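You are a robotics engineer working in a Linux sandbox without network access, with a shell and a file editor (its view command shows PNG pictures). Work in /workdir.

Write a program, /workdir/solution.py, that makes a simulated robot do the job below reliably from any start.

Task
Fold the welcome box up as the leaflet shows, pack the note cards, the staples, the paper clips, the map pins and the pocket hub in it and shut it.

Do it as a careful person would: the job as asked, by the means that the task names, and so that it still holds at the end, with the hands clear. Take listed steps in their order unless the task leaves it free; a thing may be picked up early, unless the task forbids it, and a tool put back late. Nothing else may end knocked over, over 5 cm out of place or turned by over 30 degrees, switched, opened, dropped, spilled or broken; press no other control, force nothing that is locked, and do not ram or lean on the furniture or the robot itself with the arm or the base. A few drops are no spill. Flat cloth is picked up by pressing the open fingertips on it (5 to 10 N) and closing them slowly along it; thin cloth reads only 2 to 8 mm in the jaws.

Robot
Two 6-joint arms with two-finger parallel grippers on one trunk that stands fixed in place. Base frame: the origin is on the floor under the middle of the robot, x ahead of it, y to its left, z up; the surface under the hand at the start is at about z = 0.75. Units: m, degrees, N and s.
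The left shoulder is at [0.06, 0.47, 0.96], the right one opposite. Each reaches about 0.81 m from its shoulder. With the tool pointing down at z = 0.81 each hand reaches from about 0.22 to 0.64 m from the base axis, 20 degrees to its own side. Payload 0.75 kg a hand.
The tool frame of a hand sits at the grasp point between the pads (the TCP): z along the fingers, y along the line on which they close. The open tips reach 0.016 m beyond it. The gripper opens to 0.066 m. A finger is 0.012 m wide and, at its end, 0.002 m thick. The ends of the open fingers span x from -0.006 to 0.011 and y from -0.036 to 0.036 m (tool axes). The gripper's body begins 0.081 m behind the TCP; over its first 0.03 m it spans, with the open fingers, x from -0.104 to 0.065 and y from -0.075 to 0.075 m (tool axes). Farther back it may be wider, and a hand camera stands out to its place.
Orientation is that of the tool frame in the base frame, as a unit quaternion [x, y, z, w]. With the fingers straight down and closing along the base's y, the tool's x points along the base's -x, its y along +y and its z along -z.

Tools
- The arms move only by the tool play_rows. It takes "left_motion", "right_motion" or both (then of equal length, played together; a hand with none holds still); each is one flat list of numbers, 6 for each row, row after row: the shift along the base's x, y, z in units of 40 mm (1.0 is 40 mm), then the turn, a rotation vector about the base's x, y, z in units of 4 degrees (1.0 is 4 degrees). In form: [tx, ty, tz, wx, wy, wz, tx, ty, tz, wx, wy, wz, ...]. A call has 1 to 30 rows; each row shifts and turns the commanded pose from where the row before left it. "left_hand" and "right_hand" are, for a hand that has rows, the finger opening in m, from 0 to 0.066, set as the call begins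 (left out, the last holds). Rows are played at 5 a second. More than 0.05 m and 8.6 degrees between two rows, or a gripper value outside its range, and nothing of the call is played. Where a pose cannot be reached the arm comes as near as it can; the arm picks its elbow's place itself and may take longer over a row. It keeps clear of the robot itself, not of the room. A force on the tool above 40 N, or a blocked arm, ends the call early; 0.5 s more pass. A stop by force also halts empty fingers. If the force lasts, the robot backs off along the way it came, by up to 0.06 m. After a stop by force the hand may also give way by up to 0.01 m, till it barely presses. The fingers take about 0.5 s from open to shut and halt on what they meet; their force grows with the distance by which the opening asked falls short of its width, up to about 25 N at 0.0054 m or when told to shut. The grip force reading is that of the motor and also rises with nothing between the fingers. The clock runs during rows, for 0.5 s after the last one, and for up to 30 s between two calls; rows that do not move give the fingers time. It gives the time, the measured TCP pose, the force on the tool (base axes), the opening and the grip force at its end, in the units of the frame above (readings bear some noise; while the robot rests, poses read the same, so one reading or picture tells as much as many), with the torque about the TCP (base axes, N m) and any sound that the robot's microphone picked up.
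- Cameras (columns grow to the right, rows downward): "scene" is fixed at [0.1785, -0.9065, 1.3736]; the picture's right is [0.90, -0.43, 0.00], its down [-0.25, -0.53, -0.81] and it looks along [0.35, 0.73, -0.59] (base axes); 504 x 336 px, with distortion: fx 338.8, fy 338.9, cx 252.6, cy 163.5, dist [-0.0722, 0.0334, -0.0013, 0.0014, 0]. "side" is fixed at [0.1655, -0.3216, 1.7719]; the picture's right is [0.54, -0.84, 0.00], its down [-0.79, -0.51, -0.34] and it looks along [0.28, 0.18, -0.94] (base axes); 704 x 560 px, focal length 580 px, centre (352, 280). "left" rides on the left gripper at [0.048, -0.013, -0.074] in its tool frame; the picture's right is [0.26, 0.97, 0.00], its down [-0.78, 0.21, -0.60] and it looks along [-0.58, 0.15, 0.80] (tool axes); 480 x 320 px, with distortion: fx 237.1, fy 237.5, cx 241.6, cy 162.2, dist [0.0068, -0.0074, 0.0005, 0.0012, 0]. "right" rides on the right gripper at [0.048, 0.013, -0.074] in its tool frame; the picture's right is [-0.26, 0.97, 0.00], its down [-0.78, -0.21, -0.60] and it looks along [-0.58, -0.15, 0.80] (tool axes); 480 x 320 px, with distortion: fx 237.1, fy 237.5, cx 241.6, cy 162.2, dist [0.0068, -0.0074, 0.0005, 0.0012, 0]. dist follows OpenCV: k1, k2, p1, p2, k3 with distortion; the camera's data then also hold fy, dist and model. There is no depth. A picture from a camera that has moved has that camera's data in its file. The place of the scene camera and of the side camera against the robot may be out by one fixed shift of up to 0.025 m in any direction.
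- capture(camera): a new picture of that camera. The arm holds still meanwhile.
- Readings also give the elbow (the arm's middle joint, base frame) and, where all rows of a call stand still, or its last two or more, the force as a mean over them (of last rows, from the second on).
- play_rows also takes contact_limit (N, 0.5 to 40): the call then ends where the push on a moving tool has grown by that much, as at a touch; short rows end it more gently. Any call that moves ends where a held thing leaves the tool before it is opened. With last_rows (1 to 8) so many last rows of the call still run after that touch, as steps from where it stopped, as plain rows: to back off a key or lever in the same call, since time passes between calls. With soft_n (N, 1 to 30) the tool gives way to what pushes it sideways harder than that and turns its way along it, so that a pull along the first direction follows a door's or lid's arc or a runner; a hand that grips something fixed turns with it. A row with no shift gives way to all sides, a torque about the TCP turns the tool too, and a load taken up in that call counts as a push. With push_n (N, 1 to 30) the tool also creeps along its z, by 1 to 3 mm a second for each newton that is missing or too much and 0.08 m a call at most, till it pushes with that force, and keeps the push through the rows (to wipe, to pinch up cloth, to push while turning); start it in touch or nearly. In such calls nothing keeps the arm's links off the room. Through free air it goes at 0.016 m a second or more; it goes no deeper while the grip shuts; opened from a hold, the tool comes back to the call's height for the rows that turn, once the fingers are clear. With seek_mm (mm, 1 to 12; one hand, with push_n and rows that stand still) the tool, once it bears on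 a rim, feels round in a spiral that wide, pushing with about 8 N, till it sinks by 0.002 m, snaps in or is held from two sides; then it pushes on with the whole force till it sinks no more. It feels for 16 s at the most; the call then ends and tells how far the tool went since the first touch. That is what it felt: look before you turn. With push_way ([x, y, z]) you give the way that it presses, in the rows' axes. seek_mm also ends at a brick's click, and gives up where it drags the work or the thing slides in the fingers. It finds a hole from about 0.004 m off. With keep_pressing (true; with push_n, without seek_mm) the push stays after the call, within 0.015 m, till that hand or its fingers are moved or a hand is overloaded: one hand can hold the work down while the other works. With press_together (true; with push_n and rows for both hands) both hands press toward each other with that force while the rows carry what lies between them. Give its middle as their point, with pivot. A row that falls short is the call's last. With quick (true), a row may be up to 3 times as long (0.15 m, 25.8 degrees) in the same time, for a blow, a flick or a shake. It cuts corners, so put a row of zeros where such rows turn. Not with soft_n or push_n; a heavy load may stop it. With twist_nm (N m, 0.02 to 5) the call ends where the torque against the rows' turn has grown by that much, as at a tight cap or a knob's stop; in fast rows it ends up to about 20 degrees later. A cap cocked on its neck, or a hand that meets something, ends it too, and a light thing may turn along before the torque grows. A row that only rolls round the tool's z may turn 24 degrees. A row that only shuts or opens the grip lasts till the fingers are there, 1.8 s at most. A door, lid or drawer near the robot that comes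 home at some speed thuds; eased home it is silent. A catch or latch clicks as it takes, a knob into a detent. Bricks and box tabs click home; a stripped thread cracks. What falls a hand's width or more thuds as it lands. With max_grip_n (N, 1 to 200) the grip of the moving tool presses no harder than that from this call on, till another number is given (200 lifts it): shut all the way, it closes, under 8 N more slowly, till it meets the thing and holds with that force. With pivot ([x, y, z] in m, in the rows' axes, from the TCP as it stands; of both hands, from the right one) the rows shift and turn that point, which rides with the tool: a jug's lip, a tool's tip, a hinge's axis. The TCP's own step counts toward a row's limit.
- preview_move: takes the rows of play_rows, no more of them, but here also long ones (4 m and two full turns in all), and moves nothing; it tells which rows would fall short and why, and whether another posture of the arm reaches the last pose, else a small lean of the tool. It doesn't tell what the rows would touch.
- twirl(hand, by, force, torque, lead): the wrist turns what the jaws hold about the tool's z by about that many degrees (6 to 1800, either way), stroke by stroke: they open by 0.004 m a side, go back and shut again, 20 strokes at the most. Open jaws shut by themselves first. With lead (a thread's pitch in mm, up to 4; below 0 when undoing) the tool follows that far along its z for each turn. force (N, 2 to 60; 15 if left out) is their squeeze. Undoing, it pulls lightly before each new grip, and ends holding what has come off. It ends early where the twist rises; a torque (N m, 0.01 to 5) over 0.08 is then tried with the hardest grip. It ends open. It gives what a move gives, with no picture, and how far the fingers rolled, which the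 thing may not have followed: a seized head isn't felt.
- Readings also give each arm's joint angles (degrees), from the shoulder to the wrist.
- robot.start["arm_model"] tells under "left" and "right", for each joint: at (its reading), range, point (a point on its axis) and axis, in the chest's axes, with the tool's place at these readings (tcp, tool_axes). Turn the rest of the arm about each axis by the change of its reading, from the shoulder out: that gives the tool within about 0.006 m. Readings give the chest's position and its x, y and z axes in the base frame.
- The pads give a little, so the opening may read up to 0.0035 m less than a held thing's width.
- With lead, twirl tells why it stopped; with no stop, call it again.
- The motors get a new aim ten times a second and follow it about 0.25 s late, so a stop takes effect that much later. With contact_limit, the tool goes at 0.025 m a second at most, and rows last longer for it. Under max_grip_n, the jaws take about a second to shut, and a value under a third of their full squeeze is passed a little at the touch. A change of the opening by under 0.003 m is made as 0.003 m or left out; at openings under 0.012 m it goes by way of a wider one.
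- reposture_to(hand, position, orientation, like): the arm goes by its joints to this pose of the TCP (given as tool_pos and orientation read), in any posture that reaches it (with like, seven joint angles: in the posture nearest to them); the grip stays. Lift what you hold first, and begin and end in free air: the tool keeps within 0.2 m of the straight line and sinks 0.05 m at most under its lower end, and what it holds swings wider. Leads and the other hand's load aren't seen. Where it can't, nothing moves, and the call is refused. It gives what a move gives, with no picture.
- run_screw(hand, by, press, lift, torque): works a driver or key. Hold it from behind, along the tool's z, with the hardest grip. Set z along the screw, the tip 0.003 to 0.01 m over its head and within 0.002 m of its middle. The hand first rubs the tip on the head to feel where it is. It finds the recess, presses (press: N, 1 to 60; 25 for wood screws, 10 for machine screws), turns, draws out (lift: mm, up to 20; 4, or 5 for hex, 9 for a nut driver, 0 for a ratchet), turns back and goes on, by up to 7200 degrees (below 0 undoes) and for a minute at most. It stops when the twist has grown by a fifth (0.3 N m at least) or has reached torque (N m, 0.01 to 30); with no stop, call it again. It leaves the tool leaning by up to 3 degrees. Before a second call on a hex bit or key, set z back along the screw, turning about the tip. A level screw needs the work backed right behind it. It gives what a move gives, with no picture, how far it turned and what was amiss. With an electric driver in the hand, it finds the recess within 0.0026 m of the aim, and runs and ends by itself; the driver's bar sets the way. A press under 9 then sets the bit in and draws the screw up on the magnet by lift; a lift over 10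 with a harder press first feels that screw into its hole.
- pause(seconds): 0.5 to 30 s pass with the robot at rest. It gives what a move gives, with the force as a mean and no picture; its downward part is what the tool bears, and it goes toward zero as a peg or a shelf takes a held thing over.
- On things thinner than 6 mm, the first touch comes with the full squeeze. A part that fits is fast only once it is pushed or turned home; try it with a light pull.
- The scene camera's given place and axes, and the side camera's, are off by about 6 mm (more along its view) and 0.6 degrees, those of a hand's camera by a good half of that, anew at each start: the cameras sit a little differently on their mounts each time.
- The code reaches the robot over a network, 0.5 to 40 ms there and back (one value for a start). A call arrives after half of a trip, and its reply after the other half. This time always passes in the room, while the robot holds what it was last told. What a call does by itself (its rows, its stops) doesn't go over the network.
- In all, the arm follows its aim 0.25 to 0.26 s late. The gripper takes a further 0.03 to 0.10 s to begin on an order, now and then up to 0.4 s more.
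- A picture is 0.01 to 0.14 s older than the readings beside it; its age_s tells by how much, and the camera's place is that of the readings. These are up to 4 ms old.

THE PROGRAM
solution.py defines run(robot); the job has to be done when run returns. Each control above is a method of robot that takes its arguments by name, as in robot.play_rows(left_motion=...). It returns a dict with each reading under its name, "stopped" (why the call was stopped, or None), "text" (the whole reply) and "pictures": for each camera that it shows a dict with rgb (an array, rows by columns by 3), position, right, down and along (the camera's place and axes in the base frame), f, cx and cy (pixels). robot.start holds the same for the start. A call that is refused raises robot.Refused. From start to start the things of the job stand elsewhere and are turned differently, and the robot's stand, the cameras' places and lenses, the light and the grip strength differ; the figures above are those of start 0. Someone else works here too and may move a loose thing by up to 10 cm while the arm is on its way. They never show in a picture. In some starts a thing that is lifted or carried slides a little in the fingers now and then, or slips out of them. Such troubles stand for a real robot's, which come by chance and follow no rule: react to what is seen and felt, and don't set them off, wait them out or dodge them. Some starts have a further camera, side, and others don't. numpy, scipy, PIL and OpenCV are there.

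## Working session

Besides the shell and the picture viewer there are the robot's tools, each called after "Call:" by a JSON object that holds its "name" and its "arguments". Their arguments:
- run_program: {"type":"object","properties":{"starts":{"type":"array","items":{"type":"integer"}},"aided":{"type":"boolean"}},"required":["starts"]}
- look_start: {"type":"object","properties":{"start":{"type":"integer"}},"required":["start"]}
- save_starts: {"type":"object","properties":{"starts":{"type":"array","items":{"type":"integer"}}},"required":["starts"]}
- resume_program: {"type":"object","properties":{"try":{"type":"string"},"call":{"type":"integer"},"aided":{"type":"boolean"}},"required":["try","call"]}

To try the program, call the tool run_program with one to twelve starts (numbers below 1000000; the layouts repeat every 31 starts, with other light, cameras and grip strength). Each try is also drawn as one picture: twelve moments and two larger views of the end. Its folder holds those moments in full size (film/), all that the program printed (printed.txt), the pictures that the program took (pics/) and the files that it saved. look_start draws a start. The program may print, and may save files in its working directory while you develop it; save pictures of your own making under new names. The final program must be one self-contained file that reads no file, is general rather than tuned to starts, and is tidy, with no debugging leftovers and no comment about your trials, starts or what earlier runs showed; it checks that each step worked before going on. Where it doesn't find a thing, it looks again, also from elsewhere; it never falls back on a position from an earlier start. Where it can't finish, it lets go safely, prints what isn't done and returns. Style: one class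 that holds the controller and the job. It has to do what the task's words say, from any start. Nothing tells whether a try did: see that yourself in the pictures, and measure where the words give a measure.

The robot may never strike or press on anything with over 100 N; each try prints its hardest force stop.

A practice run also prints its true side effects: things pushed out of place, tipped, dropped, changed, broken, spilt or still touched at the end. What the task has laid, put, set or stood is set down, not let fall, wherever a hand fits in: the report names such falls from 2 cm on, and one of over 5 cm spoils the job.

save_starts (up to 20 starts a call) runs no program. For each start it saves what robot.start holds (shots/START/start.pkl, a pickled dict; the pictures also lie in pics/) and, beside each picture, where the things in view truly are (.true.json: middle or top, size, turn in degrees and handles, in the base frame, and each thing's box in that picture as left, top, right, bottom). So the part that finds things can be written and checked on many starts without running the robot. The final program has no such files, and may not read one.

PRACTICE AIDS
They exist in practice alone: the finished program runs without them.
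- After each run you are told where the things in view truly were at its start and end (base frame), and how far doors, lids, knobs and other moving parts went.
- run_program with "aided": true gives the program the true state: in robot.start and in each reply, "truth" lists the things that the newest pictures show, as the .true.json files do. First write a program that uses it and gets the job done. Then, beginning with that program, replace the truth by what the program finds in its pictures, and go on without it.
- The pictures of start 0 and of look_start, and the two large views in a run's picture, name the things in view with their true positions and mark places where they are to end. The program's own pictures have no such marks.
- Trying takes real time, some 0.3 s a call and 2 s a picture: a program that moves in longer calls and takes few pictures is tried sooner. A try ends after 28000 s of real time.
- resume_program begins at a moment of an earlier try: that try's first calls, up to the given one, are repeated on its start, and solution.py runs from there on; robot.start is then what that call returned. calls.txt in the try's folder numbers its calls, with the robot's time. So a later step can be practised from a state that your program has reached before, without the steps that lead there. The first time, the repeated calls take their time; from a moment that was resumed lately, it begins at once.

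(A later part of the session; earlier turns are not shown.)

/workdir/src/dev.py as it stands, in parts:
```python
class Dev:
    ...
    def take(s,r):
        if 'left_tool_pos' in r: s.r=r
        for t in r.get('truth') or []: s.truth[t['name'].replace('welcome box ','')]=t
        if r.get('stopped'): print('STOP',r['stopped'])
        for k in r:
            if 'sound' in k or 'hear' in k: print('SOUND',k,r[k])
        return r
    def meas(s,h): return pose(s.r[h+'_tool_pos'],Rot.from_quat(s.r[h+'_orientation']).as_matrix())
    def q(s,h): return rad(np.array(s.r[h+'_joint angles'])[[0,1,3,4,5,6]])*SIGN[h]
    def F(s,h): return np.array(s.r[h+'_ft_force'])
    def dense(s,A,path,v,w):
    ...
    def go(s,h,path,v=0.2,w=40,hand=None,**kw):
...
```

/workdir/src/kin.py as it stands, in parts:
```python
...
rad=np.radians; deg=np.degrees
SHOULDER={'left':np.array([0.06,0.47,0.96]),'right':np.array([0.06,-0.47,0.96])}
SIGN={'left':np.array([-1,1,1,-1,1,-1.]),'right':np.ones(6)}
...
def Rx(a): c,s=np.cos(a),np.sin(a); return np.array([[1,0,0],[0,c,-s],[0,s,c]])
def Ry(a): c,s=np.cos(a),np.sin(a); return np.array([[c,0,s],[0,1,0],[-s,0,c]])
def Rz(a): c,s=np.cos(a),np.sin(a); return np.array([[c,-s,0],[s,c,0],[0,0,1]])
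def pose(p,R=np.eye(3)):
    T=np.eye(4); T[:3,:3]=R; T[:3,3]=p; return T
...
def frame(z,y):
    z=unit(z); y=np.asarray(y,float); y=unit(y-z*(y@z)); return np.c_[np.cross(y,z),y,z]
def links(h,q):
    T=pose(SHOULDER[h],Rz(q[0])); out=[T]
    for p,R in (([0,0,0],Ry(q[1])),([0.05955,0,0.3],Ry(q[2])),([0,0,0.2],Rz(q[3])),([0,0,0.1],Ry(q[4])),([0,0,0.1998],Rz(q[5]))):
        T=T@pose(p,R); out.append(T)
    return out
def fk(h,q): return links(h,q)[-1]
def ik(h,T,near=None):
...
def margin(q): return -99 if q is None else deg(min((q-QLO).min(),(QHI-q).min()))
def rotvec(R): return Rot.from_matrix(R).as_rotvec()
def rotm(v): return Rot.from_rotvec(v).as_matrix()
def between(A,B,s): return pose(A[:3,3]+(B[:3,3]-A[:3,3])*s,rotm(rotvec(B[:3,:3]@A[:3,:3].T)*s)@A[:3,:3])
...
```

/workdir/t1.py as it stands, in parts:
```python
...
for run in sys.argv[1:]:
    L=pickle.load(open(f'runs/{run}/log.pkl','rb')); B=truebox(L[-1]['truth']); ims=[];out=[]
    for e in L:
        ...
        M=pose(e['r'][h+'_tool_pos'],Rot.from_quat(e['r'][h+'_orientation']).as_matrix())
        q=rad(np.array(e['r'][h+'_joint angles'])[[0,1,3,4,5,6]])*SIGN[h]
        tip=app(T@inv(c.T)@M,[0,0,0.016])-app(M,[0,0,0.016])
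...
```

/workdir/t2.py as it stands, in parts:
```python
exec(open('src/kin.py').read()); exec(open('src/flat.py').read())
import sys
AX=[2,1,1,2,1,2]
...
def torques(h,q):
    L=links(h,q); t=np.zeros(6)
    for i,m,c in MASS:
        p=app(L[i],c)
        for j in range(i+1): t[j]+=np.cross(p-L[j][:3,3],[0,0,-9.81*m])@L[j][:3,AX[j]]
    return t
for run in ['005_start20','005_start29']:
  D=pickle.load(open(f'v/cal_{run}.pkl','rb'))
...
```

```bash
cd /workdir; cat $(ls -d runs/* | tail -1)/out.txt
```

```text
r.4                    [-1.1  0.8  6.5] [ 1.  -0.1 -0. ] F[ 1.  -0.6  1.4] dq[-0.4 -0.8 -0.1  1.2  0.9 -1.1]
r.45                   [-7.2  1.   1.2] [1.1 0.7 0.1] F[-3.7  0.1  0.1] dq[-0.4 -0.9  1.3  1.2  0.3 -1.2]
   +1s                 [-6.2  1.   0.4] [1.1 0.7 0.1] F[-3.6 -0.7 -0.1] dq[-0.4 -0.6  1.   1.2  0.4 -1.2]
   +10 rows            [-6.2  1.   0.4] [1.1 0.7 0.1] F[-4.1  0.4 -0.2] dq[-0.4 -0.6  1.   1.2  0.4 -1.2]
r.5                    [-6.8  0.8  0. ] [1.  0.8 0.2] F[-4.6  0.5  0.2] dq[-0.4 -0.7  1.3  1.2  0.3 -1.2]
r.55                   [-6.4  0.9 -0.6] [1.2 0.9 0.5] F[-7.1 -1.3 -0.8] dq[-0.4 -0.7  1.5  1.2  0.2 -1.2]
r.5                    [-5.   0.9 -8.7] [1.2 1.6 0.2] F[ 6.2  0.3 -0.6] dq[-0.4  0.9  0.3  1.2  0.5 -1.2]
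r.4                    [-3.7  0.5 -2.5] [1.  1.2 0.1] F[ 3.8 -0.4 -1.5] dq[-0.5  0.4  0.   1.2  0.9 -1.3]
r.3                    [-1.1 -0.3  3.1] [1.  0.7 0.1] F[ 3.8  0.2 -1.6] dq[-0.7 -0.2 -0.5  1.4  1.4 -1.8]
r.4                    [-7.  -0.9  2.2] [1.1 0.6 0.2] F[-3.2  0.6  0.8] dq[-0.7 -1.   1.1  1.4  0.5 -1.8]
t+                     [-6.2 -3.8  2.5] [1.  0.6 0.1] F[-3.5 -0.3  0.7] dq[-0.9 -1.1  1.1  1.3  0.5 -1.9]
   +1s                 [-6.2 -3.8  2.6] [1.  0.6 0.1] F[-3.7  0.2  0.2] dq[-0.9 -1.1  1.1  1.3  0.5 -1.8]
   +10 rows            [-6.2 -3.8  2.6] [1.  0.6 0.1] F[-3.7 -0.5  0.9] dq[-0.9 -1.1  1.1  1.3  0.5 -1.8]
t-                     [-3.5  0.4  2.7] [ 1.1  0.4 -0.1] F[ 0.2  1.  -0.8] dq[-0.5 -0.6  0.3  1.4  0.8 -1.2]
z+                     [-7.9  0.9 -6.3] [1.2 1.7 0.1] F[-0.6  0.2 -2.4] dq[-0.5  0.3  1.   1.4  0.4 -1.3]
z-                     [-2.   0.5  7.3] [ 1.2 -0.2 -0. ] F[0.7 0.6 1.2] dq[-0.5 -1.1  0.1  1.4  0.9 -1.4]
   +1s                 [-1.8  0.5  7.2] [ 1.1 -0.3 -0. ] F[0.8 0.2 1.6] dq[-0.5 -1.1  0.1  1.4  0.8 -1.4]
   +10 rows            [-1.8  0.5  7.2] [ 1.1 -0.3 -0. ] F[-0.1  0.3  1.5] dq[-0.5 -1.1  0.1  1.4  0.8 -1.4]
z-                     [-2.1  0.2  6.9] [ 1.1 -0.3 -0.1] F[ 1.  -0.1  0.9] dq[-0.5 -1.3  0.5  1.5  0.6 -1.6]
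   +1s                 [-2.   0.2  6.7] [ 1.1 -0.3 -0.1] F[ 0.4 -0.3  1.6] dq[-0.5 -1.3  0.6  1.5  0.5 -1.6]
   +10 rows            [-2.   0.2  6.7] [ 1.1 -0.3 -0.1] F[ 1.  -0.4  1.4] dq[-0.5 -1.3  0.6  1.5  0.5 -1.6]
z+                     [-9.1  1.  -6.1] [1.4 1.7 0.1] F[-0.9  0.1 -2.4] dq[-0.5  0.2  1.1  1.5  0.4 -1.6]
yaw+                   [-8.4 -0.2 -2.3] [ 1.4  2.1 -0.4] F[-1.3  0.7 -0.7] dq[-0.7  0.2  0.3  1.5  1.7 -1.2]
yaw-                   [-3.8 -0.4 -2.8] [1.2 0.7 0.5] F[ 4.6 -0.1 -1.7] dq[-0.7  0.2  0.4  1.5  0.3 -2.1]
pitch+                 [-5.1 -1.4  2.7] [ 1.1 -0.  -0.7] F[-5.5 -0.3  0. ] dq[-0.7 -1.3  1.8  0.9 -0.5 -0.6]
   +1s                 [-4.9 -1.4  2.8] [ 1.1  0.1 -0.7] F[-5.2 -0.1  0.2] dq[-0.7 -1.2  1.7  0.9 -0.4 -0.6]
   +10 rows            [-4.9 -1.4  2.8] [ 1.1  0.1 -0.7] F[-5.1 -0.2  0.1] dq[-0.7 -1.2  1.7  0.9 -0.4 -0.6]
pitch-                 [-3.4 -1.6 -2.1] [ 0.9  1.2 -0.2] F[ 4.5 -0.8 -0.7] dq[-0.7  0.4 -0.2  1.1  1.1 -1.1]
pitch-                 [-3.4  2.  -0.4] [1.  0.8 1.5] F[ 3.5  0.8 -2.3] dq[ -0.7  -0.3   0.1  20.    1.6 -21.2]
pitch+                 [-6.9 -0.6  2.8] [1.2 0.  0.2] F[-3.1  0.   0.1] dq[-0.7 -1.4  1.6  1.5 -0.1 -1.8]
   +1s                 [-6.8 -0.7  2.8] [1.1 0.1 0.2] F[-4.6 -0.6 -0.8] dq[-0.7 -1.3  1.4  1.4 -0.  -1.7]
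   +10 rows            [-6.8 -0.7  2.8] [1.1 0.1 0.2] F[-3.9 -0.1  0.3] dq[-0.7 -1.3  1.4  1.4 -0.  -1.7]
roll+                  [-6.3  0.7  2.8] [ 1.   0.5 -0.4] F[-3.2  1.4  0.4] dq[-0.4 -0.8  1.1  0.7  0.7 -0.2]
roll-                  [-4.2 -1.2 -2.6] [1.6 1.1 0.1] F[ 3.4 -0.3 -0.9] dq[-1.   0.3  0.2  2.   0.7 -2.3]
small z                [-4.8 -2.1 -4.6] [1.4 1.2 0.1] F[ 3.4  0.4 -2.2] dq[-1.   0.4  0.3  1.7  0.4 -2.2]
small z                [-5.2 -2.2 -4.7] [1.4 1.2 0.1] F[ 2.8 -0.5 -1.4] dq[-1.   0.4  0.5  1.7  0.4 -2.2]
small z                [-6.4 -1.8 -5.4] [1.4 1.6 0.1] F[ 1.3 -0.2 -2.3] dq[-1.   0.4  0.6  1.7  0.5 -2.2]
small z                [-7.2 -2.  -5.4] [1.4 1.6 0.1] F[ 1.  -0.3 -2.5] dq[-1.   0.4  0.7  1.7  0.5 -2.2]
small z                [-7.4 -1.9 -5.5] [1.4 1.4 0.2] F[ 0.7 -0.1 -2.3] dq[-1.   0.3  0.8  1.7  0.4 -2.2]
small z                [-8.2 -2.  -6.6] [1.5 1.7 0.1] F[ 0.4 -1.2 -2.7] dq[-1.   0.4  1.   1.7  0.6 -2.2]
small z                [-7.7 -2.  -4.6] [1.4 1.6 0.1] F[ 0.6  0.1 -1.8] dq[-1.   0.2  0.8  1.7  0.7 -2.2]
small z                [-6.7 -2.1 -2.6] [1.3 1.3 0.1] F[ 0.4 -0.3  0.3] dq[-1.  -0.   0.7  1.7  0.7 -2.2]
small z                [-6.2 -2.2 -0.6] [1.4 1.1 0.1] F[-0.5 -0.3 -0.2] dq[-1.  -0.3  0.6  1.7  0.9 -2.2]
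small z                [-4.6 -2.   1.3] [1.4 0.6 0.2] F[-0.1 -0.3 -0.2] dq[-1.  -0.5  0.5  1.7  0.7 -2.2]
small z                [-3.6 -1.9  3.5] [1.4 0.4 0.2] F[ 1.2 -0.3  1.2] dq[-1.  -0.7  0.3  1.7  0.8 -2.2]
small z                [-2.5 -2.2  5.5] [ 1.4 -0.   0.2] F[ 0.5 -0.4  0.8] dq[-1.  -0.9  0.2  1.7  0.8 -2.2]
```

```bash
cd /workdir; cat > t3.py <<'E'
exec(open('src/kin.py').read())
from scipy.optimize import least_squares
s=open('t2.py').read(); exec(s[s.index('AX='):s.index('for run')])
def jac(h,q):
    L=links(h,q); p=L[-1][:3,3]
    return np.array([np.r_[np.cross(L[j][:3,AX[j]],p-L[j][:3,3]),L[j][:3,AX[j]]] for j in range(6)]).T
for run in ['005_start20','005_start29']:
  L=pickle.load(open(f'runs/{run}/log.pkl','rb'))
  for h in ['right','left']:
    E=[e for e in L if e['cam']==h]
    Q=np.array([rad(np.array(e['r'][h+'_joint angles'])[[0,1,3,4,5,6]])*SIGN[h] for e in E])
    TAU=np.array([jac(h,q).T@np.r_[e['r'][h+'_ft_force'],e['r'][h+'_moment']] for e,q in zip(E,Q)])
    G=np.array([torques(h,q) for q in Q])
    V=np.array([np.zeros(6)]+[np.tanh(deg(ik(h,b['cmd'][h],q)-ik(h,between(a['cmd'][h],b['cmd'][h],0.9),q))/0.5) for a,b,q in zip(E,E[1:],Q[1:])])
    def dq(x): return np.array([deg(q-ik(h,pose(e['cmd'][h][:3,3]+x[:3],rotm(x[3:6])@e['cmd'][h][:3,:3]),q)) for e,q in zip(E,Q)])
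    def res(x,U): return (dq(x)-U*x[6:12]-G*x[12:18])
    for nm,U in (('tau',TAU),('dir',V)):
        r=least_squares(lambda x:np.r_[res(x,U).ravel(),x[6:]*0.001],np.zeros(18),x_scale=[1e-3]*6+[.1]*12); x=r.x
        print(run,h,nm,(x[:3]*1000).round(1),deg(x[3:6]).round(2),'c',x[6:12].round(2),'g',x[12:].round(2),'res',res(x,U).std(0).round(2))
    print('   |tau|',np.abs(TAU).mean(0).round(2))
    if run.endswith('20') and h=='left': print(np.c_[dq(x),TAU[:,:3],V[:,:3],G[:,1:3]].round(1)[:14])
E
python3 t3.py
```

```text
005_start20 right tau [2.5 0.2 9.8] [ 1.03 -0.18 -0.7 ] c [0.01 0.11 0.12 3.01 0.29 3.03] g [-0.    0.14  0.3   1.59 -0.4   8.26] res [0.42 0.8  0.91 1.11 1.01 0.96]
005_start20 right dir [ 2.9  0.2 10.3] [ 1.04 -0.29 -0.69] c [-0.12 -0.57 -0.21  0.2   0.18 -0.26] g [ 0.    0.18  0.31  2.17 -0.88  7.21] res [0.39 0.65 0.91 1.15 1.04 0.95]
   |tau| [0.35 0.43 1.19 0.12 0.87 0.04]
005_start20 left tau [ 1.7 -5.6 10.9] [-0.8   0.36  0.42] c [ 0.11  0.64 -0.49 -1.6   0.86 11.99] g [-0.    0.08  0.57 -3.12  1.27  1.49] res [0.32 0.89 1.4  0.87 1.54 0.81]
005_start20 left dir [ 2.2 -5.2  9.6] [-0.86  0.46  0.6 ] c [-0.15 -0.55  0.62 -0.27  0.72 -0.72] g [ 0.    0.08  0.52 -3.51  2.65  8.73] res [0.3  0.85 1.39 0.86 1.66 0.79]
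   |tau| [0.29 0.38 1.16 0.09 0.93 0.05]
[[-0.2 -0.8  3.1  0.7 -2.   0.4 -0.  -0.2 -0.5  0.   0.   0.   6.3  3.5]
 [ 0.6 -0.6  2.7 -0.8 -0.2  1.   0.2  0.4  1.3 -0.7  1.  -1.   8.   3.7]
 [-0.6  0.4  1.1  1.7  1.1 -1.1  0.1 -0.5 -0.1  0.7  1.   1.   9.1  3.5]
 [-0.2  3.5 -1.5  0.7  2.8  1.5 -0.6  1.7  0.8  1.  -1.  -1.   8.4  3.6]
 [ 0.1  2.5 -0.4 -0.1  2.3  1.5  0.   0.6 -0.9 -0.4 -0.6  1.   7.7  3.7]
 [ 0.1  0.9  0.8  0.3  1.6  0.4  0.2  0.1  1.1 -0.   1.  -1.   9.3  3.7]
 [ 0.   0.5  4.3 -0.4 -2.5  1.5 -0.2 -0.  -1.5  0.9 -1.   1.   9.1  3.6]
 [-0.6  0.2  4.2  1.8 -2.   0.7  0.7  0.  -1.3  0.9 -1.   1.   8.6  3.7]
 [ 0.4  0.9  3.  -1.  -2.2  1.5  0.1  0.1 -1.1 -0.9 -0.9  1.   7.7  3.5]
 [-0.2  0.7  0.8  0.6  2.   0.4 -0.5  0.8  1.6  0.9 -0.1 -0.3  8.2  3.6]
 [ 0.3  0.7  1.  -0.7  1.3  2.2  0.3 -0.8 -1.1  0.5 -0.2  0.9  8.3  3.6]
 [-0.1 -0.   2.1  0.9  1.6  0.3 -0.4 -0.1  0.4  0.5  0.9 -1.   8.7  3.6]
 [-0.3  1.6  1.9  1.5  0.8 -0.9 -0.2 -0.1 -1.3 -1.   0.3  1.   8.1  3.5]
 [-0.1  0.   1.9  1.1  1.6  0.5  0.4  0.6  1.4  0.9  0.7 -0.8  8.3  3.6]]
005_start29 right tau [ 2.9 -1.1 13.6] [ 1.03 -0.07 -0.84] c [-0.23 -0.45  0.45 -0.75  0.12  3.47] g [ 0.    0.11  0.38  2.14 -0.12 -1.15] res [0.45 0.81 0.98 1.24 1.3  1.15]
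005_start29 right dir [ 2.7 -1.3 14.3] [ 1.09 -0.12 -0.86] c [-0.05 -0.5  -0.4   0.17  0.24 -0.24] g [-0.    0.14  0.4   2.53  0.06 -1.45] res [0.44 0.7  1.02 1.24 1.28 1.14]
   |tau| [0.35 0.28 1.1  0.12 0.74 0.04]
005_start29 left tau [ 4.  -1.8  5.7] [-0.9  -0.19  0.65] c [-0.1  -0.33  0.25 -1.18  0.01  6.48] g [-0.    0.13  0.19  1.51  6.08 -4.72] res [0.34 0.94 1.27 0.62 1.06 0.77]
005_start29 left dir [ 4.5 -2.6  6.8] [-1.17 -0.31  0.62] c [-0.11 -0.82 -0.4  -0.08  0.04 -0.32] g [-0.    0.15  0.23  2.    6.7  -2.15] res [0.3  0.69 1.27 0.64 1.06 0.73]
   |tau| [0.56 0.49 1.35 0.11 1.3  0.03]
```

```bash
cd /workdir; cat > t3.py <<'E'
exec(open('src/kin.py').read())
for run in ['005_start29']:
  L=pickle.load(open(f'runs/{run}/log.pkl','rb'))
  for h in ['right']:
    E=[e for e in L if e['cam']==h]
    for a,e in zip(E,E[1:26]):
        M=pose(e['r'][h+'_tool_pos'],Rot.from_quat(e['r'][h+'_orientation']).as_matrix());C=e['cmd'][h]
        q=rad(np.array(e['r'][h+'_joint angles'])[[0,1,3,4,5,6]])*SIGN[h]
        W=Rz(q[0]).T; er=deg(rotvec(M[:3,:3]@C[:3,:3].T))
        print(round(e['r']['t']-a['r']['t'],1),(W@(M[:3,3]-C[:3,3])*1000).round(0),'base',er.round(1),'arm',(W@er).round(1),'move',(W@deg(rotvec(C[:3,:3]@a['cmd'][h][:3,:3].T))).round(0),deg(q).round(0))
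E
python3 t3.py
```

```text
4.3 [-0. -1.  6.] base [ 1.   0.8 -0.8] arm [ 1.1 -0.5 -0.8] move [-9. 40. 54.] [ 63.  37.  55. -27. 117.   0.]
2.4 [-3.  1.  2.] base [0.4 1.2 0. ] arm [1.  0.8 0. ] move [ 39. -27. -17.] [ 37.   5. 124.   6.  46.  -6.]
3.6 [-3.  0.  2.] base [-0.7  1.8 -1.6] arm [ 1.2  1.6 -1.6] move [-10.  54.  80.] [ 58.  41.  63. -32. 109. -65.]
3.6 [-1. -1. -4.] base [ 0.4  2.1 -0.4] arm [ 0.9  1.9 -0.4] move [ 32.   9. -95.] [ 14.  36.  67.  25. 110. -20.]
3.0 [-3.  2.  5.] base [0.5 1.7 0. ] arm [1.8 0.2 0. ] move [-58.  10.  43.] [ 65.  26.  88. -25.  83.  -1.]
3.4 [-4.  2.  4.] base [0.9 0.3 0.1] arm [ 1.  -0.   0.1] move [ 65. -24. -65.] [ 22. -10. 143.  51.  26. -20.]
3.0 [-8.  1.  1.] base [-0.8 -0.3 -0. ] arm [-0.8  0.1 -0. ] move [ 24.  58. -43.] [26. 35. 84. 35. 73. 70.]
2.8 [-5.  2. -4.] base [-1.6  0.1  0.6] arm [-0.4  1.6  0.6] move [-54.  19.  34.] [ 73.   5.  97. -22.  82.  97.]
1.5 [-7.  3.  3.] base [-0.5 -0.5 -0.1] arm [-0.7  0.2 -0.1] move [ 16. -14.  -6.] [61.  6. 96. -8. 63. 94.]
4.4 [-7. -0.  4.] base [-0.1  2.6  0.8] arm [0.3 2.6 0.8] move [-24. -34. 128.] [   8.  -14.  121.   25.   64. -107.]
3.4 [-8.  1.  3.] base [-2.   1.4 -0.5] arm [-0.8  2.3 -0.5] move [-25.  17.  90.] [  34.   32.   81.   -6.   78. -158.]
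3.8 [-7.  1.  2.] base [0.3 2.3 0.1] arm [1.2 2.  0.1] move [ -28.   13. -100.] [ 24.  53.  49.   4. 112. -66.]
4.8 [-4.  0. -1.] base [-0.8 -0.1 -0.6] arm [-0.7  0.4 -0.6] move [   6.    6. -149.] [ 38.   2. 131.  35.  16.  69.]
5.6 [-3. -0.  3.] base [-0.3  2.7 -0.6] arm [ 1.4  2.4 -0.6] move [-71.  -2. 162.] [ 37. -13. 121.  -9.  63. -72.]
2.4 [-8. -0.  4.] base [-1.9  2.  -1.3] arm [ 0.3  2.8 -1.3] move [-14.  19.  49.] [  49.    6.  118.  -23.   56. -102.]
2.0 [-5.  2. -0.] base [-1.4  1.8 -1.5] arm [ 0.9  2.1 -1.5] move [-20.  16. -16.] [ 61.  56.  37. -37. 111. -96.]
5.2 [-2. -1.  3.] base [ 0.4 -0.   0.3] arm [ 0.2 -0.4  0.3] move [  24.  -80. -143.] [ 55. -20. 132. -13.  40.  63.]
4.6 [-9. -1.  3.] base [-1.6  2.3 -1.1] arm [ 0.8  2.7 -1.1] move [-48.  29. 129.] [ 52.  13. 106. -11.  55. -79.]
2.0 [-5. -1.  2.] base [-1.   2.5 -0.4] arm [-0.   2.7 -0.4] move [ 9. 30.  0.] [  21.   22.   75.    6.  102. -116.]
2.3 [-5. -1.  9.] base [-0.4  1.8 -0.6] arm [ 1.5  1.1 -0.6] move [-49. -21.  -1.] [ 64.  -1. 136. -50.  44. -34.]
5.4 [-8.  3.  2.] base [-1.1 -0.6  1. ] arm [-1.   0.7  1. ] move [  20.  -76. -152.] [ 65.  26.  78. -21.  77. 105.]
3.0 [-7. -3.  2.] base [ 0.7  1.3 -0.7] arm [ 0.8  1.2 -0.7] move [33. 17. 67.] [  5.  22.  81.  29.  94. -24.]
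4.6 [-9. -6.  1.] base [-2.   0.   0.3] arm [-1.8  0.8  0.3] move [ -14.   77. -115.] [ 23.  44.  56.  32.  90. 132.]
2.0 [-2. -2. -6.] base [-1.9  1.8  0.5] arm [-1.2  2.3  0.5] move [-15.   7. -32.] [ 18.  24.  65.  20.  95. 165.]
2.6 [-8.  1.  3.] base [-1.9  0.1  0.2] arm [-0.9  1.7  0.2] move [-38.  33.  37.] [ 60.  37.  63. -25. 101. 169.]
```

```bash
cd /workdir; cat > t3.py <<'E'
exec(open('src/kin.py').read())
from scipy.optimize import least_squares
s=open('t2.py').read(); exec(s[s.index('AX='):s.index('for run')])
def jac(h,q):
    L=links(h,q); p=L[-1][:3,3]
    return np.array([np.r_[np.cross(L[j][:3,AX[j]],p-L[j][:3,3]),L[j][:3,AX[j]]] for j in range(6)]).T
for run in ['005_start20','005_start29']:
  L=pickle.load(open(f'runs/{run}/log.pkl','rb'))
  for h in ['right','left']:
    E=[e for e in L if e['cam']==h]
    Q=np.array([rad(np.array(e['r'][h+'_joint angles'])[[0,1,3,4,5,6]])*SIGN[h] for e in E])
    TAU=np.array([jac(h,q).T@np.r_[e['r'][h+'_ft_force'],e['r'][h+'_moment']] for e,q in zip(E,Q)])
    G=np.array([torques(h,q) for q in Q])
    V=np.array([np.zeros(6)]+[np.tanh(deg(ik(h,b['cmd'][h],q)-ik(h,between(a['cmd'][h],b['cmd'][h],0.9),q))/0.5) for a,b,q in zip(E,E[1:],Q[1:])])
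    def dq(x): return np.array([deg(q-ik(h,pose(e['cmd'][h][:3,3]+x[:3],e['cmd'][h][:3,:3]@rotm(x[3:6])),q)) for e,q in zip(E,Q)])
    def res(x,U): return (dq(x)-U*x[6:12]-G*x[12:18])
    for nm,U in (('tau',TAU),('dir',V)):
        r=least_squares(lambda x:np.r_[res(x,U).ravel(),x[6:]*0.001],np.zeros(18),x_scale=[1e-3]*6+[.1]*12); x=r.x
        print(run,h,nm,(x[:3]*1000).round(1),deg(x[3:6]).round(2),'c',x[6:12].round(2),'g',x[12:].round(2),'res',res(x,U).std(0).round(2))
    print('   |tau|',np.abs(TAU).mean(0).round(2),'start dq',dq(x)[0].round(2),'start cmd quat',Rot.from_matrix(E[0]['cmd'][h][:3,:3]@rotm(x[3:6])).as_quat())
    if run.endswith('20') and h=='left': print(np.c_[dq(x),TAU[:,:3],V[:,:3],G[:,1:3]].round(1)[:14])
E
python3 t3.py
```

```text
005_start20 right tau [-0.5  0.3  6.2] [-0.87 -0.77 -0.24] c [ 0.01 -0.22  0.32  0.37  0.01  6.69] g [0.   0.13 0.16 1.16 0.34 1.54] res [0.38 0.6  0.47 0.23 0.38 0.37]
005_start20 right dir [-0.6  0.4  6.3] [-0.89 -0.81 -0.22] c [-0.26 -0.61 -0.5  -0.11 -0.19 -0.45] g [-0.    0.15  0.16  0.9  -0.04 -1.26] res [0.31 0.33 0.46 0.19 0.36 0.25]
   |tau| [0.35 0.43 1.19 0.12 0.87 0.04] start dq [-0.15  0.77  0.27  0.08  0.23  0.01] start cmd quat [-0.0029  1.     -0.0012  0.0011]
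005_start20 left tau [-2.1 -0.5  9.3] [ 1.03 -0.65  0.45] c [ 0.09  0.42 -0.01  0.31  0.15  5.91] g [-0.    0.21  0.07  0.89  0.63 -8.13] res [0.19 0.87 0.85 0.25 0.38 0.29]
005_start20 left dir [-1.9 -0.5  9.1] [ 1.07 -0.71  0.37] c [-0.12 -0.91 -0.07 -0.13  0.03 -0.35] g [-0.    0.19  0.1   0.4   0.44 -6.46] res [0.15 0.55 0.85 0.24 0.38 0.25]
   |tau| [0.29 0.38 1.16 0.09 0.93 0.05] start dq [ 0.24  1.13  0.07 -0.1  -0.03 -0.18] start cmd quat [ 0.0062  1.     -0.0003 -0.0008]
[[ 0.2  1.1  0.1 -0.1 -0.  -0.2 -0.  -0.2 -0.5  0.   0.   0.   6.3  3.5]
 [ 0.5  0.9  0.1 -0.1  0.7 -0.3  0.2  0.4  1.3 -0.7  1.  -1.   8.   3.7]
 [ 0.   1.1 -0.5 -0.2  0.3 -0.5  0.1 -0.5 -0.1  0.7  1.   1.   9.1  3.5]
 [ 0.2  3.8 -1.7 -0.1  1.   0.7 -0.6  1.7  0.8  1.  -1.  -1.   8.4  3.6]
 [ 0.5  3.  -0.8 -0.2  0.4  0.3  0.   0.6 -0.9 -0.4 -0.6  1.   7.7  3.7]
 [ 0.4  1.7 -0.5 -0.4  0.3 -0.1  0.2  0.1  1.1 -0.   1.  -1.   9.3  3.7]
 [-0.   3.  -0.6  0.   0.3  0.2 -0.2 -0.  -1.5  0.9 -1.   1.   9.1  3.6]
 [-0.1  2.7 -0.3  0.   0.4  0.3  0.7  0.  -1.3  0.9 -1.   1.   8.6  3.7]
 [ 0.5  2.4  0.1 -0.7 -0.  -0.1  0.1  0.1 -1.1 -0.9 -0.9  1.   7.7  3.5]
 [ 0.   1.1  0.4 -0.   0.3 -0.4 -0.5  0.8  1.6  0.9 -0.1 -0.3  8.2  3.6]
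 [ 0.1  1.3  0.1 -0.1  0.3  0.4  0.3 -0.8 -1.1  0.5 -0.2  0.9  8.3  3.6]
 [ 0.1  0.4  1.8  0.1 -0.2 -0.5 -0.4 -0.1  0.4  0.5  0.9 -1.   8.7  3.6]
 [ 0.4  2.   1.1 -0.3 -0.6 -0.5 -0.2 -0.1 -1.3 -1.   0.3  1.   8.1  3.5]
 [ 0.2  0.5  1.4  0.4 -0.1 -0.2  0.4  0.6  1.4  0.9  0.7 -0.8  8.3  3.6]]
005_start29 right tau [-1.8 -1.4 10.2] [-1.3  -0.62 -0.15] c [ 0.01 -0.12  0.45  0.07  0.04  7.53] g [-0.    0.1   0.16  1.03  0.82  2.68] res [0.26 0.65 0.43 0.23 0.28 0.31]
005_start29 right dir [-2.  -1.6 10.4] [-1.33 -0.67 -0.13] c [-0.19 -0.64 -0.57 -0.18 -0.08 -0.43] g [0.   0.15 0.16 0.6  0.5  1.7 ] res [0.21 0.34 0.42 0.18 0.26 0.27]
   |tau| [0.35 0.28 1.1  0.12 0.74 0.04] start dq [-0.14  1.46 -0.2  -0.01  0.19 -0.08] start cmd quat [-0.0041  1.      0.0016 -0.0002]
005_start29 left tau [-2.7 -0.5  5.2] [ 0.64 -0.09 -1.04] c [ 0.03 -0.25  0.2  -0.54  0.01  5.25] g [0.   0.17 0.08 0.39 1.57 3.15] res [0.25 0.81 0.81 0.32 0.54 0.64]
005_start29 left dir [-2.8 -0.6  5.4] [ 0.65 -0.11 -1.06] c [-0.15 -0.86 -0.33 -0.21 -0.07 -0.32] g [-0.    0.18  0.1  -0.09  1.16  5.55] res [0.21 0.43 0.81 0.3  0.54 0.61]
   |tau| [0.56 0.49 1.35 0.11 1.3  0.03] start dq [ 0.16  0.59  0.33  0.46 -0.43  1.23] start cmd quat [-0.0083  0.9999  0.0014 -0.008 ]
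```

```bash
cd /workdir
cat > src/e3.py <<'E'
def run(robot):
    d=Dev(robot); t0=time.time(); out=[]; rng=np.random.default_rng(int(robot.start['left_tool_pos'][0]*1e4))
    D=frame([0,0,-1],[0,1,0])
    for h in('right','left'):
        p=[0.3,0.55 if h=='left' else -0.55,1.05]
        d.take(robot.reposture_to(hand=h,position=p,orientation=[0,1,0,0])); d.cmd[h]=pose(p,D)
    for h in('right','left'):
        sg=1 if h=='right' else -1; home=d.cmd[h].copy(); k=0
        while k<12:
            a=sg*rng.uniform(40,75); r=rng.uniform(0.25,0.7)
            T=pose(SHOULDER[h]*[1,1,0]+[r*np.cos(rad(a)),r*np.sin(rad(a)),0.88],Rz(rad(a))@Ry(-rad(rng.uniform(-30,50)))@Rx(rad(rng.uniform(-40,40)))@Rz(rng.uniform(-2,2))@D)
            q=ik(h,T)
            if margin(q)<6 or abs(q[4])<0.3: continue
            k+=1; q0=ik(h,d.cmd[h],d.q(h)); n=int(np.abs(q-q0).max()/rad(6))+2
            d.go(h,[fk(h,q0+(q-q0)*(i+1)/n) for i in range(n)])
            s=rng.choice([-1,1],6)
            for sgn in(1,-1):
                d.go(h,[fk(h,q+sgn*s*rad(3.5)*(i+1)/7) for i in range(7)]+[fk(h,q+sgn*s*rad(3.5))]); q=q+sgn*s*rad(3.5)
                out.append((h,q,ik(h,d.meas(h),q),d.q(h),sgn*s,d.F(h),d.r[h+'_moment']))
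        d.take(robot.reposture_to(hand=h,position=list(home[:3,3]),orientation=[0,1,0,0]))
    pickle.dump(out,open('log.pkl','wb')); print(time.time()-t0)
E
cat src/kin.py src/dev.py src/e3.py > solution.py
```

```text
(no output)
```

Call:
{"name": "run_program", "arguments": {"starts": [20,8,45], "aided": true}}

```text
start 20: the program ran to its end; ended at 226 s after 82 calls; force stops 0; side effects: none; picture: runs/007_start20/film.png
truly, at the start (base frame, m): welcome box middle [0.481, -0.191, 0.751], turned 179.0 degrees; note cards middle [0.42, 0.151, 0.763], turned 70.0 degrees; welcome box inside top [0.481, -0.193, 0.753], turned 179.0 degrees; staples middle [0.489, 0.092, 0.762], turned 155.0 degrees; paper clips middle [0.512, 0.153, 0.764], turned 160.0 degrees; map pins middle [0.577, 0.051, 0.764], turned 153.0 degrees; pocket hub middle [0.601, 0.114, 0.762], turned 159.0 degrees; goods tray middle [0.51, 0.113, 0.754], turned 67.0 degrees; welcome box right front ear middle [0.359, -0.081, 0.751], turned to -0.0 degrees (shut 90.0, open 0.0); welcome box right side middle [0.356, -0.188, 0.751], turned to 0.0 degrees (shut 90.0, open 0.0); welcome box inner wall middle [0.485, -0.031, 0.751], turned to -0.0 degrees (shut 90.0, open 0.0); welcome box wall top middle [0.485, -0.058, 0.751], turned to -0.0 degrees (shut 90.0, open 0.0); welcome box right back ear middle [0.354, -0.293, 0.751], turned to 0.0 degrees (shut 90.0, open 0.0); welcome box front wall middle [0.484, -0.085, 0.751], turned to -0.0 degrees (shut 90.0, open 0.0); welcome box back wall middle [0.479, -0.297, 0.751], turned to -0.0 degrees (shut 90.0, open 0.0); welcome box right lid wing middle [0.361, -0.398, 0.751], turned to 0.0 degrees (shut 90.0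, open 0.0)
truly, at the end (base frame, m): welcome box middle [0.481, -0.191, 0.751], turned 179.0 degrees; note cards middle [0.42, 0.151, 0.763], turned 70.0 degrees; welcome box inside top [0.481, -0.193, 0.753], turned 179.0 degrees; staples middle [0.489, 0.092, 0.762], turned 155.0 degrees; paper clips middle [0.512, 0.153, 0.764], turned 160.0 degrees; map pins middle [0.577, 0.051, 0.764], turned 153.0 degrees; pocket hub middle [0.601, 0.114, 0.762], turned 159.0 degrees; welcome box right lid wing middle [0.361, -0.398, 0.751], turned to 0.0 degrees (shut 90.0, open 0.0); welcome box lid flap middle [0.474, -0.493, 0.751], turned to 0.0 degrees (shut 90.0, open 0.0); welcome box lid middle [0.477, -0.397, 0.751], turned to 0.0 degrees (shut 90.0, open 0.0); welcome box right back ear middle [0.354, -0.293, 0.751], turned to 0.0 degrees (shut 90.0, open 0.0); welcome box back wall middle [0.479, -0.297, 0.751], turned to -0.0 degrees (shut 90.0, open 0.0); welcome box left lid wing middle [0.592, -0.403, 0.751], turned to 0.0 degrees (shut 90.0, open 0.0)
truly, parts that move: welcome box right front ear turns from 90 (shut) to 0 (open) degrees: -0 at the start, -0 to -0 on the way, -0 at the end; welcome box right side turns from 90 (shut) to 0 (open) degrees: 0 at the start, 0 to 0 on the way, 0 at the end; welcome box inner wall turns from 90 (shut) to 0 (open) degrees: -0 at the start, -0 to -0 on the way, -0 at the end; welcome box wall top turns from 90 (shut) to 0 (open) degrees: -0 at the start, -0 to -0 on the way, -0 at the end; welcome box right back ear turns from 90 (shut) to 0 (open) degrees: 0 at the start, 0 to 0 on the way, 0 at the end; welcome box front wall turns from 90 (shut) to 0 (open) degrees: -0 at the start, -0 to -0 on the way,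 -0 at the end; welcome box back wall turns from 90 (shut) to 0 (open) degrees: -0 at the start, -0 to -0 on the way, -0 at the end; welcome box right lid wing turns from 90 (shut) to 0 (open) degrees: 0 at the start, 0 to 0 on the way, 0 at the end
131.09489226341248

start 8: the program ran to its end; ended at 214 s after 77 calls; force stops 0; side effects: kit tray tipped; kit tray on the floor; kit cards on the floor; kit clips on the floor; kit pins on the floor; kit tray was pushed out of place; picture: runs/007_start8/film.png
truly, at the start (base frame, m): welcome box middle [0.523, -0.32, 0.751], turned 163.0 degrees; note cards middle [0.388, 0.188, 0.763], turned -4.0 degrees; welcome box inside top [0.522, -0.321, 0.753], turned 163.0 degrees; staples middle [0.35, 0.106, 0.762], turned 81.0 degrees; paper clips middle [0.416, 0.1, 0.764], turned 86.0 degrees; map pins middle [0.334, 0.01, 0.764], turned 79.0 degrees; pocket hub middle [0.402, 0.004, 0.762], turned 85.0 degrees; welcome box right front ear middle [0.435, -0.18, 0.751], turned to -0.0 degrees (shut 90.0, open 0.0); goods tray middle [0.376, 0.091, 0.754], turned -7.0 degrees; welcome box right side middle [0.403, -0.282, 0.751], turned to 0.0 degrees (shut 90.0, open 0.0); welcome box right back ear middle [0.371, -0.383, 0.751], turned to 0.0 degrees (shut 90.0, open 0.0); welcome box front wall middle [0.554, -0.219, 0.751], turned to -0.0 degrees (shut 90.0, open 0.0); welcome box wall top middle [0.562, -0.193, 0.751], turned to -0.0 degrees (shut 90.0, open 0.0); welcome box inner wall middle [0.57, -0.167, 0.751], turned to -0.0 degrees (shut 90.0, open 0.0); welcome box back wall middle [0.491, -0.421, 0.751], turned to -0.0 degrees (shut 90.0, open 0.0); welcome box right lid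 wing middle [0.35, -0.485, 0.751], turned to 0.0 degrees (shut 90.0, open 0.0)
truly, at the end (base frame, m): 
truly, parts that move: welcome box right front ear turns from 90 (shut) to 0 (open) degrees: -0 at the start, -0 to -0 on the way, -0 at the end; welcome box right side turns from 90 (shut) to 0 (open) degrees: 0 at the start, 0 to 0 on the way, 0 at the end; welcome box right back ear turns from 90 (shut) to 0 (open) degrees: 0 at the start, 0 to 0 on the way, 0 at the end; welcome box front wall turns from 90 (shut) to 0 (open) degrees: -0 at the start, -0 to -0 on the way, -0 at the end; welcome box wall top turns from 90 (shut) to 0 (open) degrees: -0 at the start, -0 to -0 on the way, -0 at the end; welcome box inner wall turns from 90 (shut) to 0 (open) degrees: -0 at the start, -0 to -0 on the way, -0 at the end; welcome box back wall turns from 90 (shut) to 0 (open) degrees: -0 at the start, -0 to -0 on the way, -0 at the end; welcome box right lid wing turns from 90 (shut) to 0 (open) degrees: 0 at the start, 0 to 0 on the way, 0 at the end
SOUND heard thud, thud, thud, thud
137.79474353790283

start 45: the program ran to its end; ended at 216 s after 79 calls; force stops 0; side effects: none; picture: runs/007_start45/film.png
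truly, at the start (base frame, m): welcome box middle [0.388, -0.194, 0.751], turned 155.0 degrees; note cards middle [0.56, 0.324, 0.763], turned 20.0 degrees; welcome box inside top [0.388, -0.196, 0.753], turned 155.0 degrees; staples middle [0.558, 0.233, 0.762], turned 105.0 degrees; paper clips middle [0.621, 0.254, 0.764], turned 110.0 degrees; map pins middle [0.583, 0.139, 0.764], turned 103.0 degrees; pocket hub middle [0.647, 0.161, 0.762], turned 109.0 degrees; welcome box right side middle [0.274, -0.142, 0.751], turned to 0.0 degrees (shut 90.0, open 0.0); welcome box right front ear middle [0.319, -0.044, 0.751], turned to -0.0 degrees (shut 90.0, open 0.0); welcome box front wall middle [0.433, -0.098, 0.751], turned to -0.0 degrees (shut 90.0, open 0.0); welcome box wall top middle [0.444, -0.073, 0.751], turned to -0.0 degrees (shut 90.0, open 0.0); welcome box right back ear middle [0.23, -0.237, 0.751], turned to 0.0 degrees (shut 90.0, open 0.0); welcome box back wall middle [0.344, -0.29, 0.751], turned to -0.0 degrees (shut 90.0, open 0.0); welcome box inner wall middle [0.455, -0.049, 0.751], turned to -0.0 degrees (shut 90.0, open 0.0); welcome box left side middle [0.502, -0.247, 0.751], turned to 0.0 degrees (shut 90.0, open 0.0); welcome box left front ear middle [0.547, -0.149, 0.751], turned to -0.0 degrees (shut 90.0, open 0.0)
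truly, at the end (base frame, m): welcome box middle [0.388, -0.194, 0.751], turned 155.0 degrees; note cards middle [0.56, 0.324, 0.763], turned 20.0 degrees; welcome box inside top [0.388, -0.196, 0.753], turned 155.0 degrees; staples middle [0.558, 0.233, 0.762], turned 105.0 degrees; paper clips middle [0.621, 0.254, 0.764], turned 110.0 degrees; map pins middle [0.583, 0.139, 0.764], turned 103.0 degrees; pocket hub middle [0.647, 0.161, 0.762], turned 109.0 degrees; welcome box lid flap middle [0.262, -0.469, 0.751], turned to 0.0 degrees (shut 90.0, open 0.0); welcome box left lid wing middle [0.406, -0.433, 0.751], turned to 0.0 degrees (shut 90.0, open 0.0); welcome box lid middle [0.302, -0.382, 0.751], turned to 0.0 degrees (shut 90.0, open 0.0); welcome box right lid wing middle [0.196, -0.336, 0.751], turned to 0.0 degrees (shut 90.0, open 0.0); welcome box left back ear middle [0.458, -0.342, 0.751], turned to 0.0 degrees (shut 90.0, open 0.0); welcome box back wall middle [0.344, -0.29, 0.751], turned to -0.0 degrees (shut 90.0, open 0.0); welcome box right back ear middle [0.23, -0.237, 0.751], turned to 0.0 degrees (shut 90.0, open 0.0)
truly, parts that move: welcome box right side turns from 90 (shut) to 0 (open) degrees: 0 at the start, 0 to 0 on the way, 0 at the end; welcome box right front ear turns from 90 (shut) to 0 (open) degrees: -0 at the start, -0 to -0 on the way, -0 at the end; welcome box front wall turns from 90 (shut) to 0 (open) degrees: -0 at the start, -0 to -0 on the way, -0 at the end; welcome box wall top turns from 90 (shut) to 0 (open) degrees: -0 at the start, -0 to -0 on the way, -0 at the end; welcome box right back ear turns from 90 (shut) to 0 (open) degrees: 0 at the start, 0 to 0 on the way, 0 at the end; welcome box back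 wall turns from 90 (shut) to 0 (open) degrees: -0 at the start, -0 to -0 on the way, -0 at the end; welcome box inner wall turns from 90 (shut) to 0 (open) degrees: -0 at the start, -0 to -0 on the way, -0 at the end; welcome box left side turns from 90 (shut) to 0 (open) degrees: 0 at the start, 0 to 0 on the way, 0 at the end
124.95514583587646
```

```bash
cd /workdir; cat > t3.py <<'E'
exec(open('src/kin.py').read())
import glob
s=open('t2.py').read(); exec(s[s.index('AX='):s.index('for run')])
for f in sorted(glob.glob('runs/007*/log.pkl')):
  L=pickle.load(open(f,'rb'))
  for h in ['right','left']:
    E=[e for e in L if e[0]==h]
    dq=deg(np.array([e[3]-e[1] for e in E])); S=np.array([e[4] for e in E]); G=np.array([torques(h,e[3]) for e in E])
    txt=''
    for j in range(6):
        A=np.c_[-S[:,j],-S[:,j]*abs(G[:,j]),G[:,j]]; c=np.linalg.lstsq(A,dq[:,j],rcond=1e-6)[0]
        txt+=f' {c.round(3)}~{(dq[:,j]-A@c).std():.2f}'
    print(f[5:16],h[0],txt)
  print(np.c_[dq[::2]+dq[1::2],(dq[1::2]-dq[::2])*S[::2],2*G[::2,1:]].round(2)[np.argsort(G[::2,1])]/2) if '20' in f else 0
E
python3 t3.py
```

```text
007_start20 r  [0.346 0.    0.   ]~1.08 [0.176 0.093 0.138]~0.75 [ 0.353  0.041 -0.244]~1.49 [ 0.236 -0.239  2.244]~0.78 [-0.081  1.159  0.515]~1.23 [ 0.405 -2.188 23.693]~1.46
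007_start20 l  [-0.158  0.     0.   ]~9.69 [-0.004  0.049 -2.739]~12.48 [-7.485  2.602  8.731]~21.14 [  0.683  -3.049 -47.093]~30.28 [  2.082  -5.283 -46.669]~16.31 [  -2.973  191.79  -781.406]~34.58
[[-12.82  -17.12   11.125  24.54   14.58   -7.22   -0.8     0.35   -0.35    1.     -0.6     0.25    2.355   2.34    0.16   -0.195   0.01 ]
 [-18.915 -31.245  39.495   0.51  -35.35    7.255   0.4     0.6    -0.3     0.25    0.2     0.2     3.985   2.525   0.065  -0.055   0.005]
 [  8.695 -16.545  32.095 -19.015   1.1    40.3    -1.05   -0.1     0.8     0.3     0.8     1.2     4.255   2.43    0.275  -0.275  -0.045]
 [-20.47  -13.895  34.175  33.835   3.79  -24.805  -0.1    -0.9     1.15   -0.35    1.15   -0.05    4.685   1.8    -0.235  -0.455  -0.025]
 [-10.31   -6.005   6.38   -0.82   21.465  12.86    0.1     0.35   -1.15   -0.35    1.8    -0.7     4.79    2.45    0.205  -0.21   -0.015]
 [  0.055   0.915   0.385  -0.12   -0.075   0.11    0.2     0.55    0.45    0.05    0.25    0.15    4.91    2.84   -0.145   0.12    0.02 ]
 [ -8.005 -22.425  36.525 -21.88  -22.745 -74.43   -0.3     1.7     2.55    2.05    2.95   -1.65    4.96    2.905  -0.08    0.23    0.02 ]
 [-23.545   2.255  -6.96   90.51   -5.995 -90.99    0.45   -0.15    1.1    -4.3     0.6     4.35    5.065   2.775  -0.095   0.205   0.01 ]
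 [ -1.035 -10.2    18.955 -11.465  16.855  32.96   -0.3     0.25    0.4     0.8     1.15    0.2     6.235   2.96    0.39   -0.165  -0.01 ]
 [  2.28  -41.65   77.215 -31.945 -47.3    46.41   -0.2    -0.45    1.55    0.6    -0.4     1.      6.335   3.555   0.03    0.44   -0.015]
 [-14.685 -11.075  10.785  27.685  14.73  -10.625   0.25    1.2    -1.55   -0.2    -1.05    1.3     6.835   2.995   0.08    0.015   0.01 ]
 [ -1.705 -13.27   27.62  -15.685   6.73   14.19   -0.55    0.95   -1.1     0.8     1.65    0.2     7.12    2.92    0.065  -0.36   -0.045]]
007_start45 r  [0.237 0.    0.   ]~0.11 [0.027 0.107 0.165]~0.08 [0.209 0.078 0.172]~0.11 [-0.013  0.675  1.461]~0.27 [ 0.142 -0.042  0.358]~0.14 [ 0.252 -0.122 -0.122]~0.31
007_start45 l  [-0.017  0.     0.   ]~22.92 [ 0.569 -0.056 -1.115]~18.38 [-3.525  1.395  5.866]~28.90 [  3.2    -6.708 -97.811]~35.56 [ -0.323   5.565 -43.789]~13.61 [   -8.77    321.358 -1277.331]~40.77
007_start8/ r  [0.275 0.    0.   ]~0.07 [0.153 0.082 0.157]~0.10 [0.235 0.064 0.199]~0.15 [0.043 0.351 0.774]~0.13 [ 0.172 -0.526  0.847]~0.15 [ 0.309 -2.366 -0.964]~0.20
007_start8/ l  [0.604 0.    0.   ]~6.73 [0.34  0.064 1.574]~10.90 [ 2.459 -0.74  -3.821]~16.07 [-1.148  3.768 19.526]~25.19 [ -0.526   4.135 -33.55 ]~12.10 [  -6.011  281.948 -237.242]~30.59
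```

```bash
cd /workdir; python3 - <<'E'
exec(open('src/kin.py').read())
import glob
for f,h in [('runs/007_start20/log.pkl','left'),('runs/007_start45/log.pkl','left'),('runs/007_start8/log.pkl','left'),('runs/007_start20/log.pkl','right')]:
    L=pickle.load(open(f,'rb')); print(f,h)
    for e in [e for e in L if e[0]==h][1::2][:7 if h=='left' else 12]:
        A=fk(h,e[1]);M=fk(h,e[3])
        print(deg(e[1]).round(0),A[:3,3].round(2),((M[:3,3]-A[:3,3])*1000).round(0),deg(rotvec(A[:3,:3].T@M[:3,:3])).round(0))
E
sed -n 40,50p runs/007_start20/calls.txt
```

```text
runs/007_start20/log.pkl left
[-82.  13. 119.  50.  25. -50.] [0.19 0.04 0.88] [ 1.  7. -8.] [-0.  1.  0.]
[-50.   7. 131. -68.  35.  60.] [0.22 0.11 0.88] [-22. -22. -15.] [-31.   7.  14.]
[-68.  35.  83.  45.  53.  59.] [0.37 0.01 0.88] [-168.   71.  -18.] [ 14. -25. -78.]
[ -71.   28.   96.   56.   51. -145.] [0.35 0.05 0.88] [-130.   57.   11.] [22. -4. 24.]
[-48.  50.  51.  18. 106.  56.] [0.42 0.16 0.88] [-128.   51.   22.] [24. -4. 23.]
[-45.  63.  23.  14.  70. -43.] [0.57 0.03 0.88] [-127.   55.   20.] [23. -3. 22.]
[-56.  16. 107. -18.  43.  91.] [0.27 0.08 0.88] [-128.   58.   14.] [25. -4. 22.]
runs/007_start45/log.pkl left
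[-55.  57.  40. -37.  99. -11.] [ 0.26 -0.03  0.88] [ -3.   3. -22.] [-1.  2. -1.]
[-35.  11. 115. -22.  61.  47.] [0.3  0.22 0.88] [-2.  0. -8.] [1. 1. 0.]
[-74.  -6. 135.   0.  43. -95.] [0.14 0.19 0.88] [ 2.  1. -1.] [-0. -0. -1.]
[-29.  -2. 140. -52.  47.  41.] [0.25 0.24 0.88] [-7.  3. -7.] [-0.  2. -1.]
[-60.  30.  94.  31.  88.  59.] [0.33 0.21 0.88] [-4.  3. -5.] [1. 1. 1.]
[ -47.   43.   73.   54.   27. -130.] [0.56 0.04 0.88] [ -1.   6. -27.] [-2.  0.  0.]
[-104.    0.  156.   77.   61.  -76.] [0.18 0.25 0.88] [ 30. -63. -14.] [  4.  10. -37.]
runs/007_start8/log.pkl left
[-68.  59.  29.  -3. 105. -46.] [ 0.25 -0.04  0.88] [  1.   5. -10.] [-1.  1. -1.]
[-63.   6. 124.  12.  73. -32.] [0.21 0.27 0.88] [ 0.  1. -1.] [0. 1. 0.]
[ -71.    5.  127.   36.   24. -151.] [0.24 0.11 0.88] [-5.  6. -7.] [-1. -1.  1.]
[-72.  44.  60.  18.  62.  51.] [ 0.29 -0.08  0.88] [ 3.  3. -6.] [ 1.  0. -1.]
[-39.   7. 136. -80.  44. 146.] [0.24 0.15 0.88] [-3.  0. -2.] [1. 0. 0.]
[-33.  28.  90. -27.  43.  42.] [0.47 0.13 0.88] [ -5.   8. -23.] [ 1.  3. -1.]
[-85.  19. 115.  29.  84. -77.] [0.18 0.22 0.88] [ 31. -27. -41.] [17. 19. 15.]
runs/007_start20/log.pkl right
[ 41.  51.  54.  -4.  31. -60.] [ 0.59 -0.02  0.88] [ -3.  -7. -17.] [-2.  1. -0.]
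[ 64.  32.  83.  11.  36. -45.] [0.3  0.06 0.88] [ 1. -2. -6.] [-0.  1. -0.]
[61. 34. 77.  1. 91. 54.] [ 0.26 -0.1   0.88] [  1.  -3. -14.] [ 1.  1. -0.]
[ 45.  14. 119.  29.  78. -91.] [ 0.18 -0.21  0.88] [-1.  1. -2.] [ 0.  0. -1.]
[ 38.  26.  96.  33.  75. -59.] [ 0.3  -0.14  0.88] [ -8.  -4. -16.] [-1.  2.  1.]
[ 42.  -3. 149. 129.  19. 167.] [ 0.29 -0.2   0.88] [ -3.  -7. -13.] [-2.  1.  1.]
[ 60.  10. 119.  37.  43.  67.] [ 0.19 -0.09  0.88] [ 6. -3. -0.] [ 1. -0.  0.]
[56. 37. 69. -5. 66.  7.] [ 0.38 -0.03  0.88] [  7.  -1. -12.] [-1.  3. -1.]
[ 65.  11. 117. -32.  60. 107.] [ 0.29 -0.2   0.88] [13.  1.  6.] [-0.  0. -0.]
[ 51.  16. 112.  35.  66.  14.] [ 0.2  -0.13  0.88] [ 7. -1.  7.] [-0.  1.  0.]
[ 85.  31.  89. -41.  68.  51.] [ 0.22 -0.02  0.88] [ 8. -2.  5.] [-1.  1. -1.]
[ 74.  -3. 132. -10.  50.  31.] [ 0.16 -0.2   0.88] [11. -5.  4.] [-1.  2.  0.]
40 112.4 s play_rows
41 114.5 s play_rows
42 116.9 s reposture_to
43 122.4 s play_rows
44 124.5 s play_rows
45 126.6 s play_rows
46 128.0 s play_rows
47 129.3 s play_rows
48 131.4 s play_rows
49 132.8 s play_rows
50 134.9 s play_rows
```

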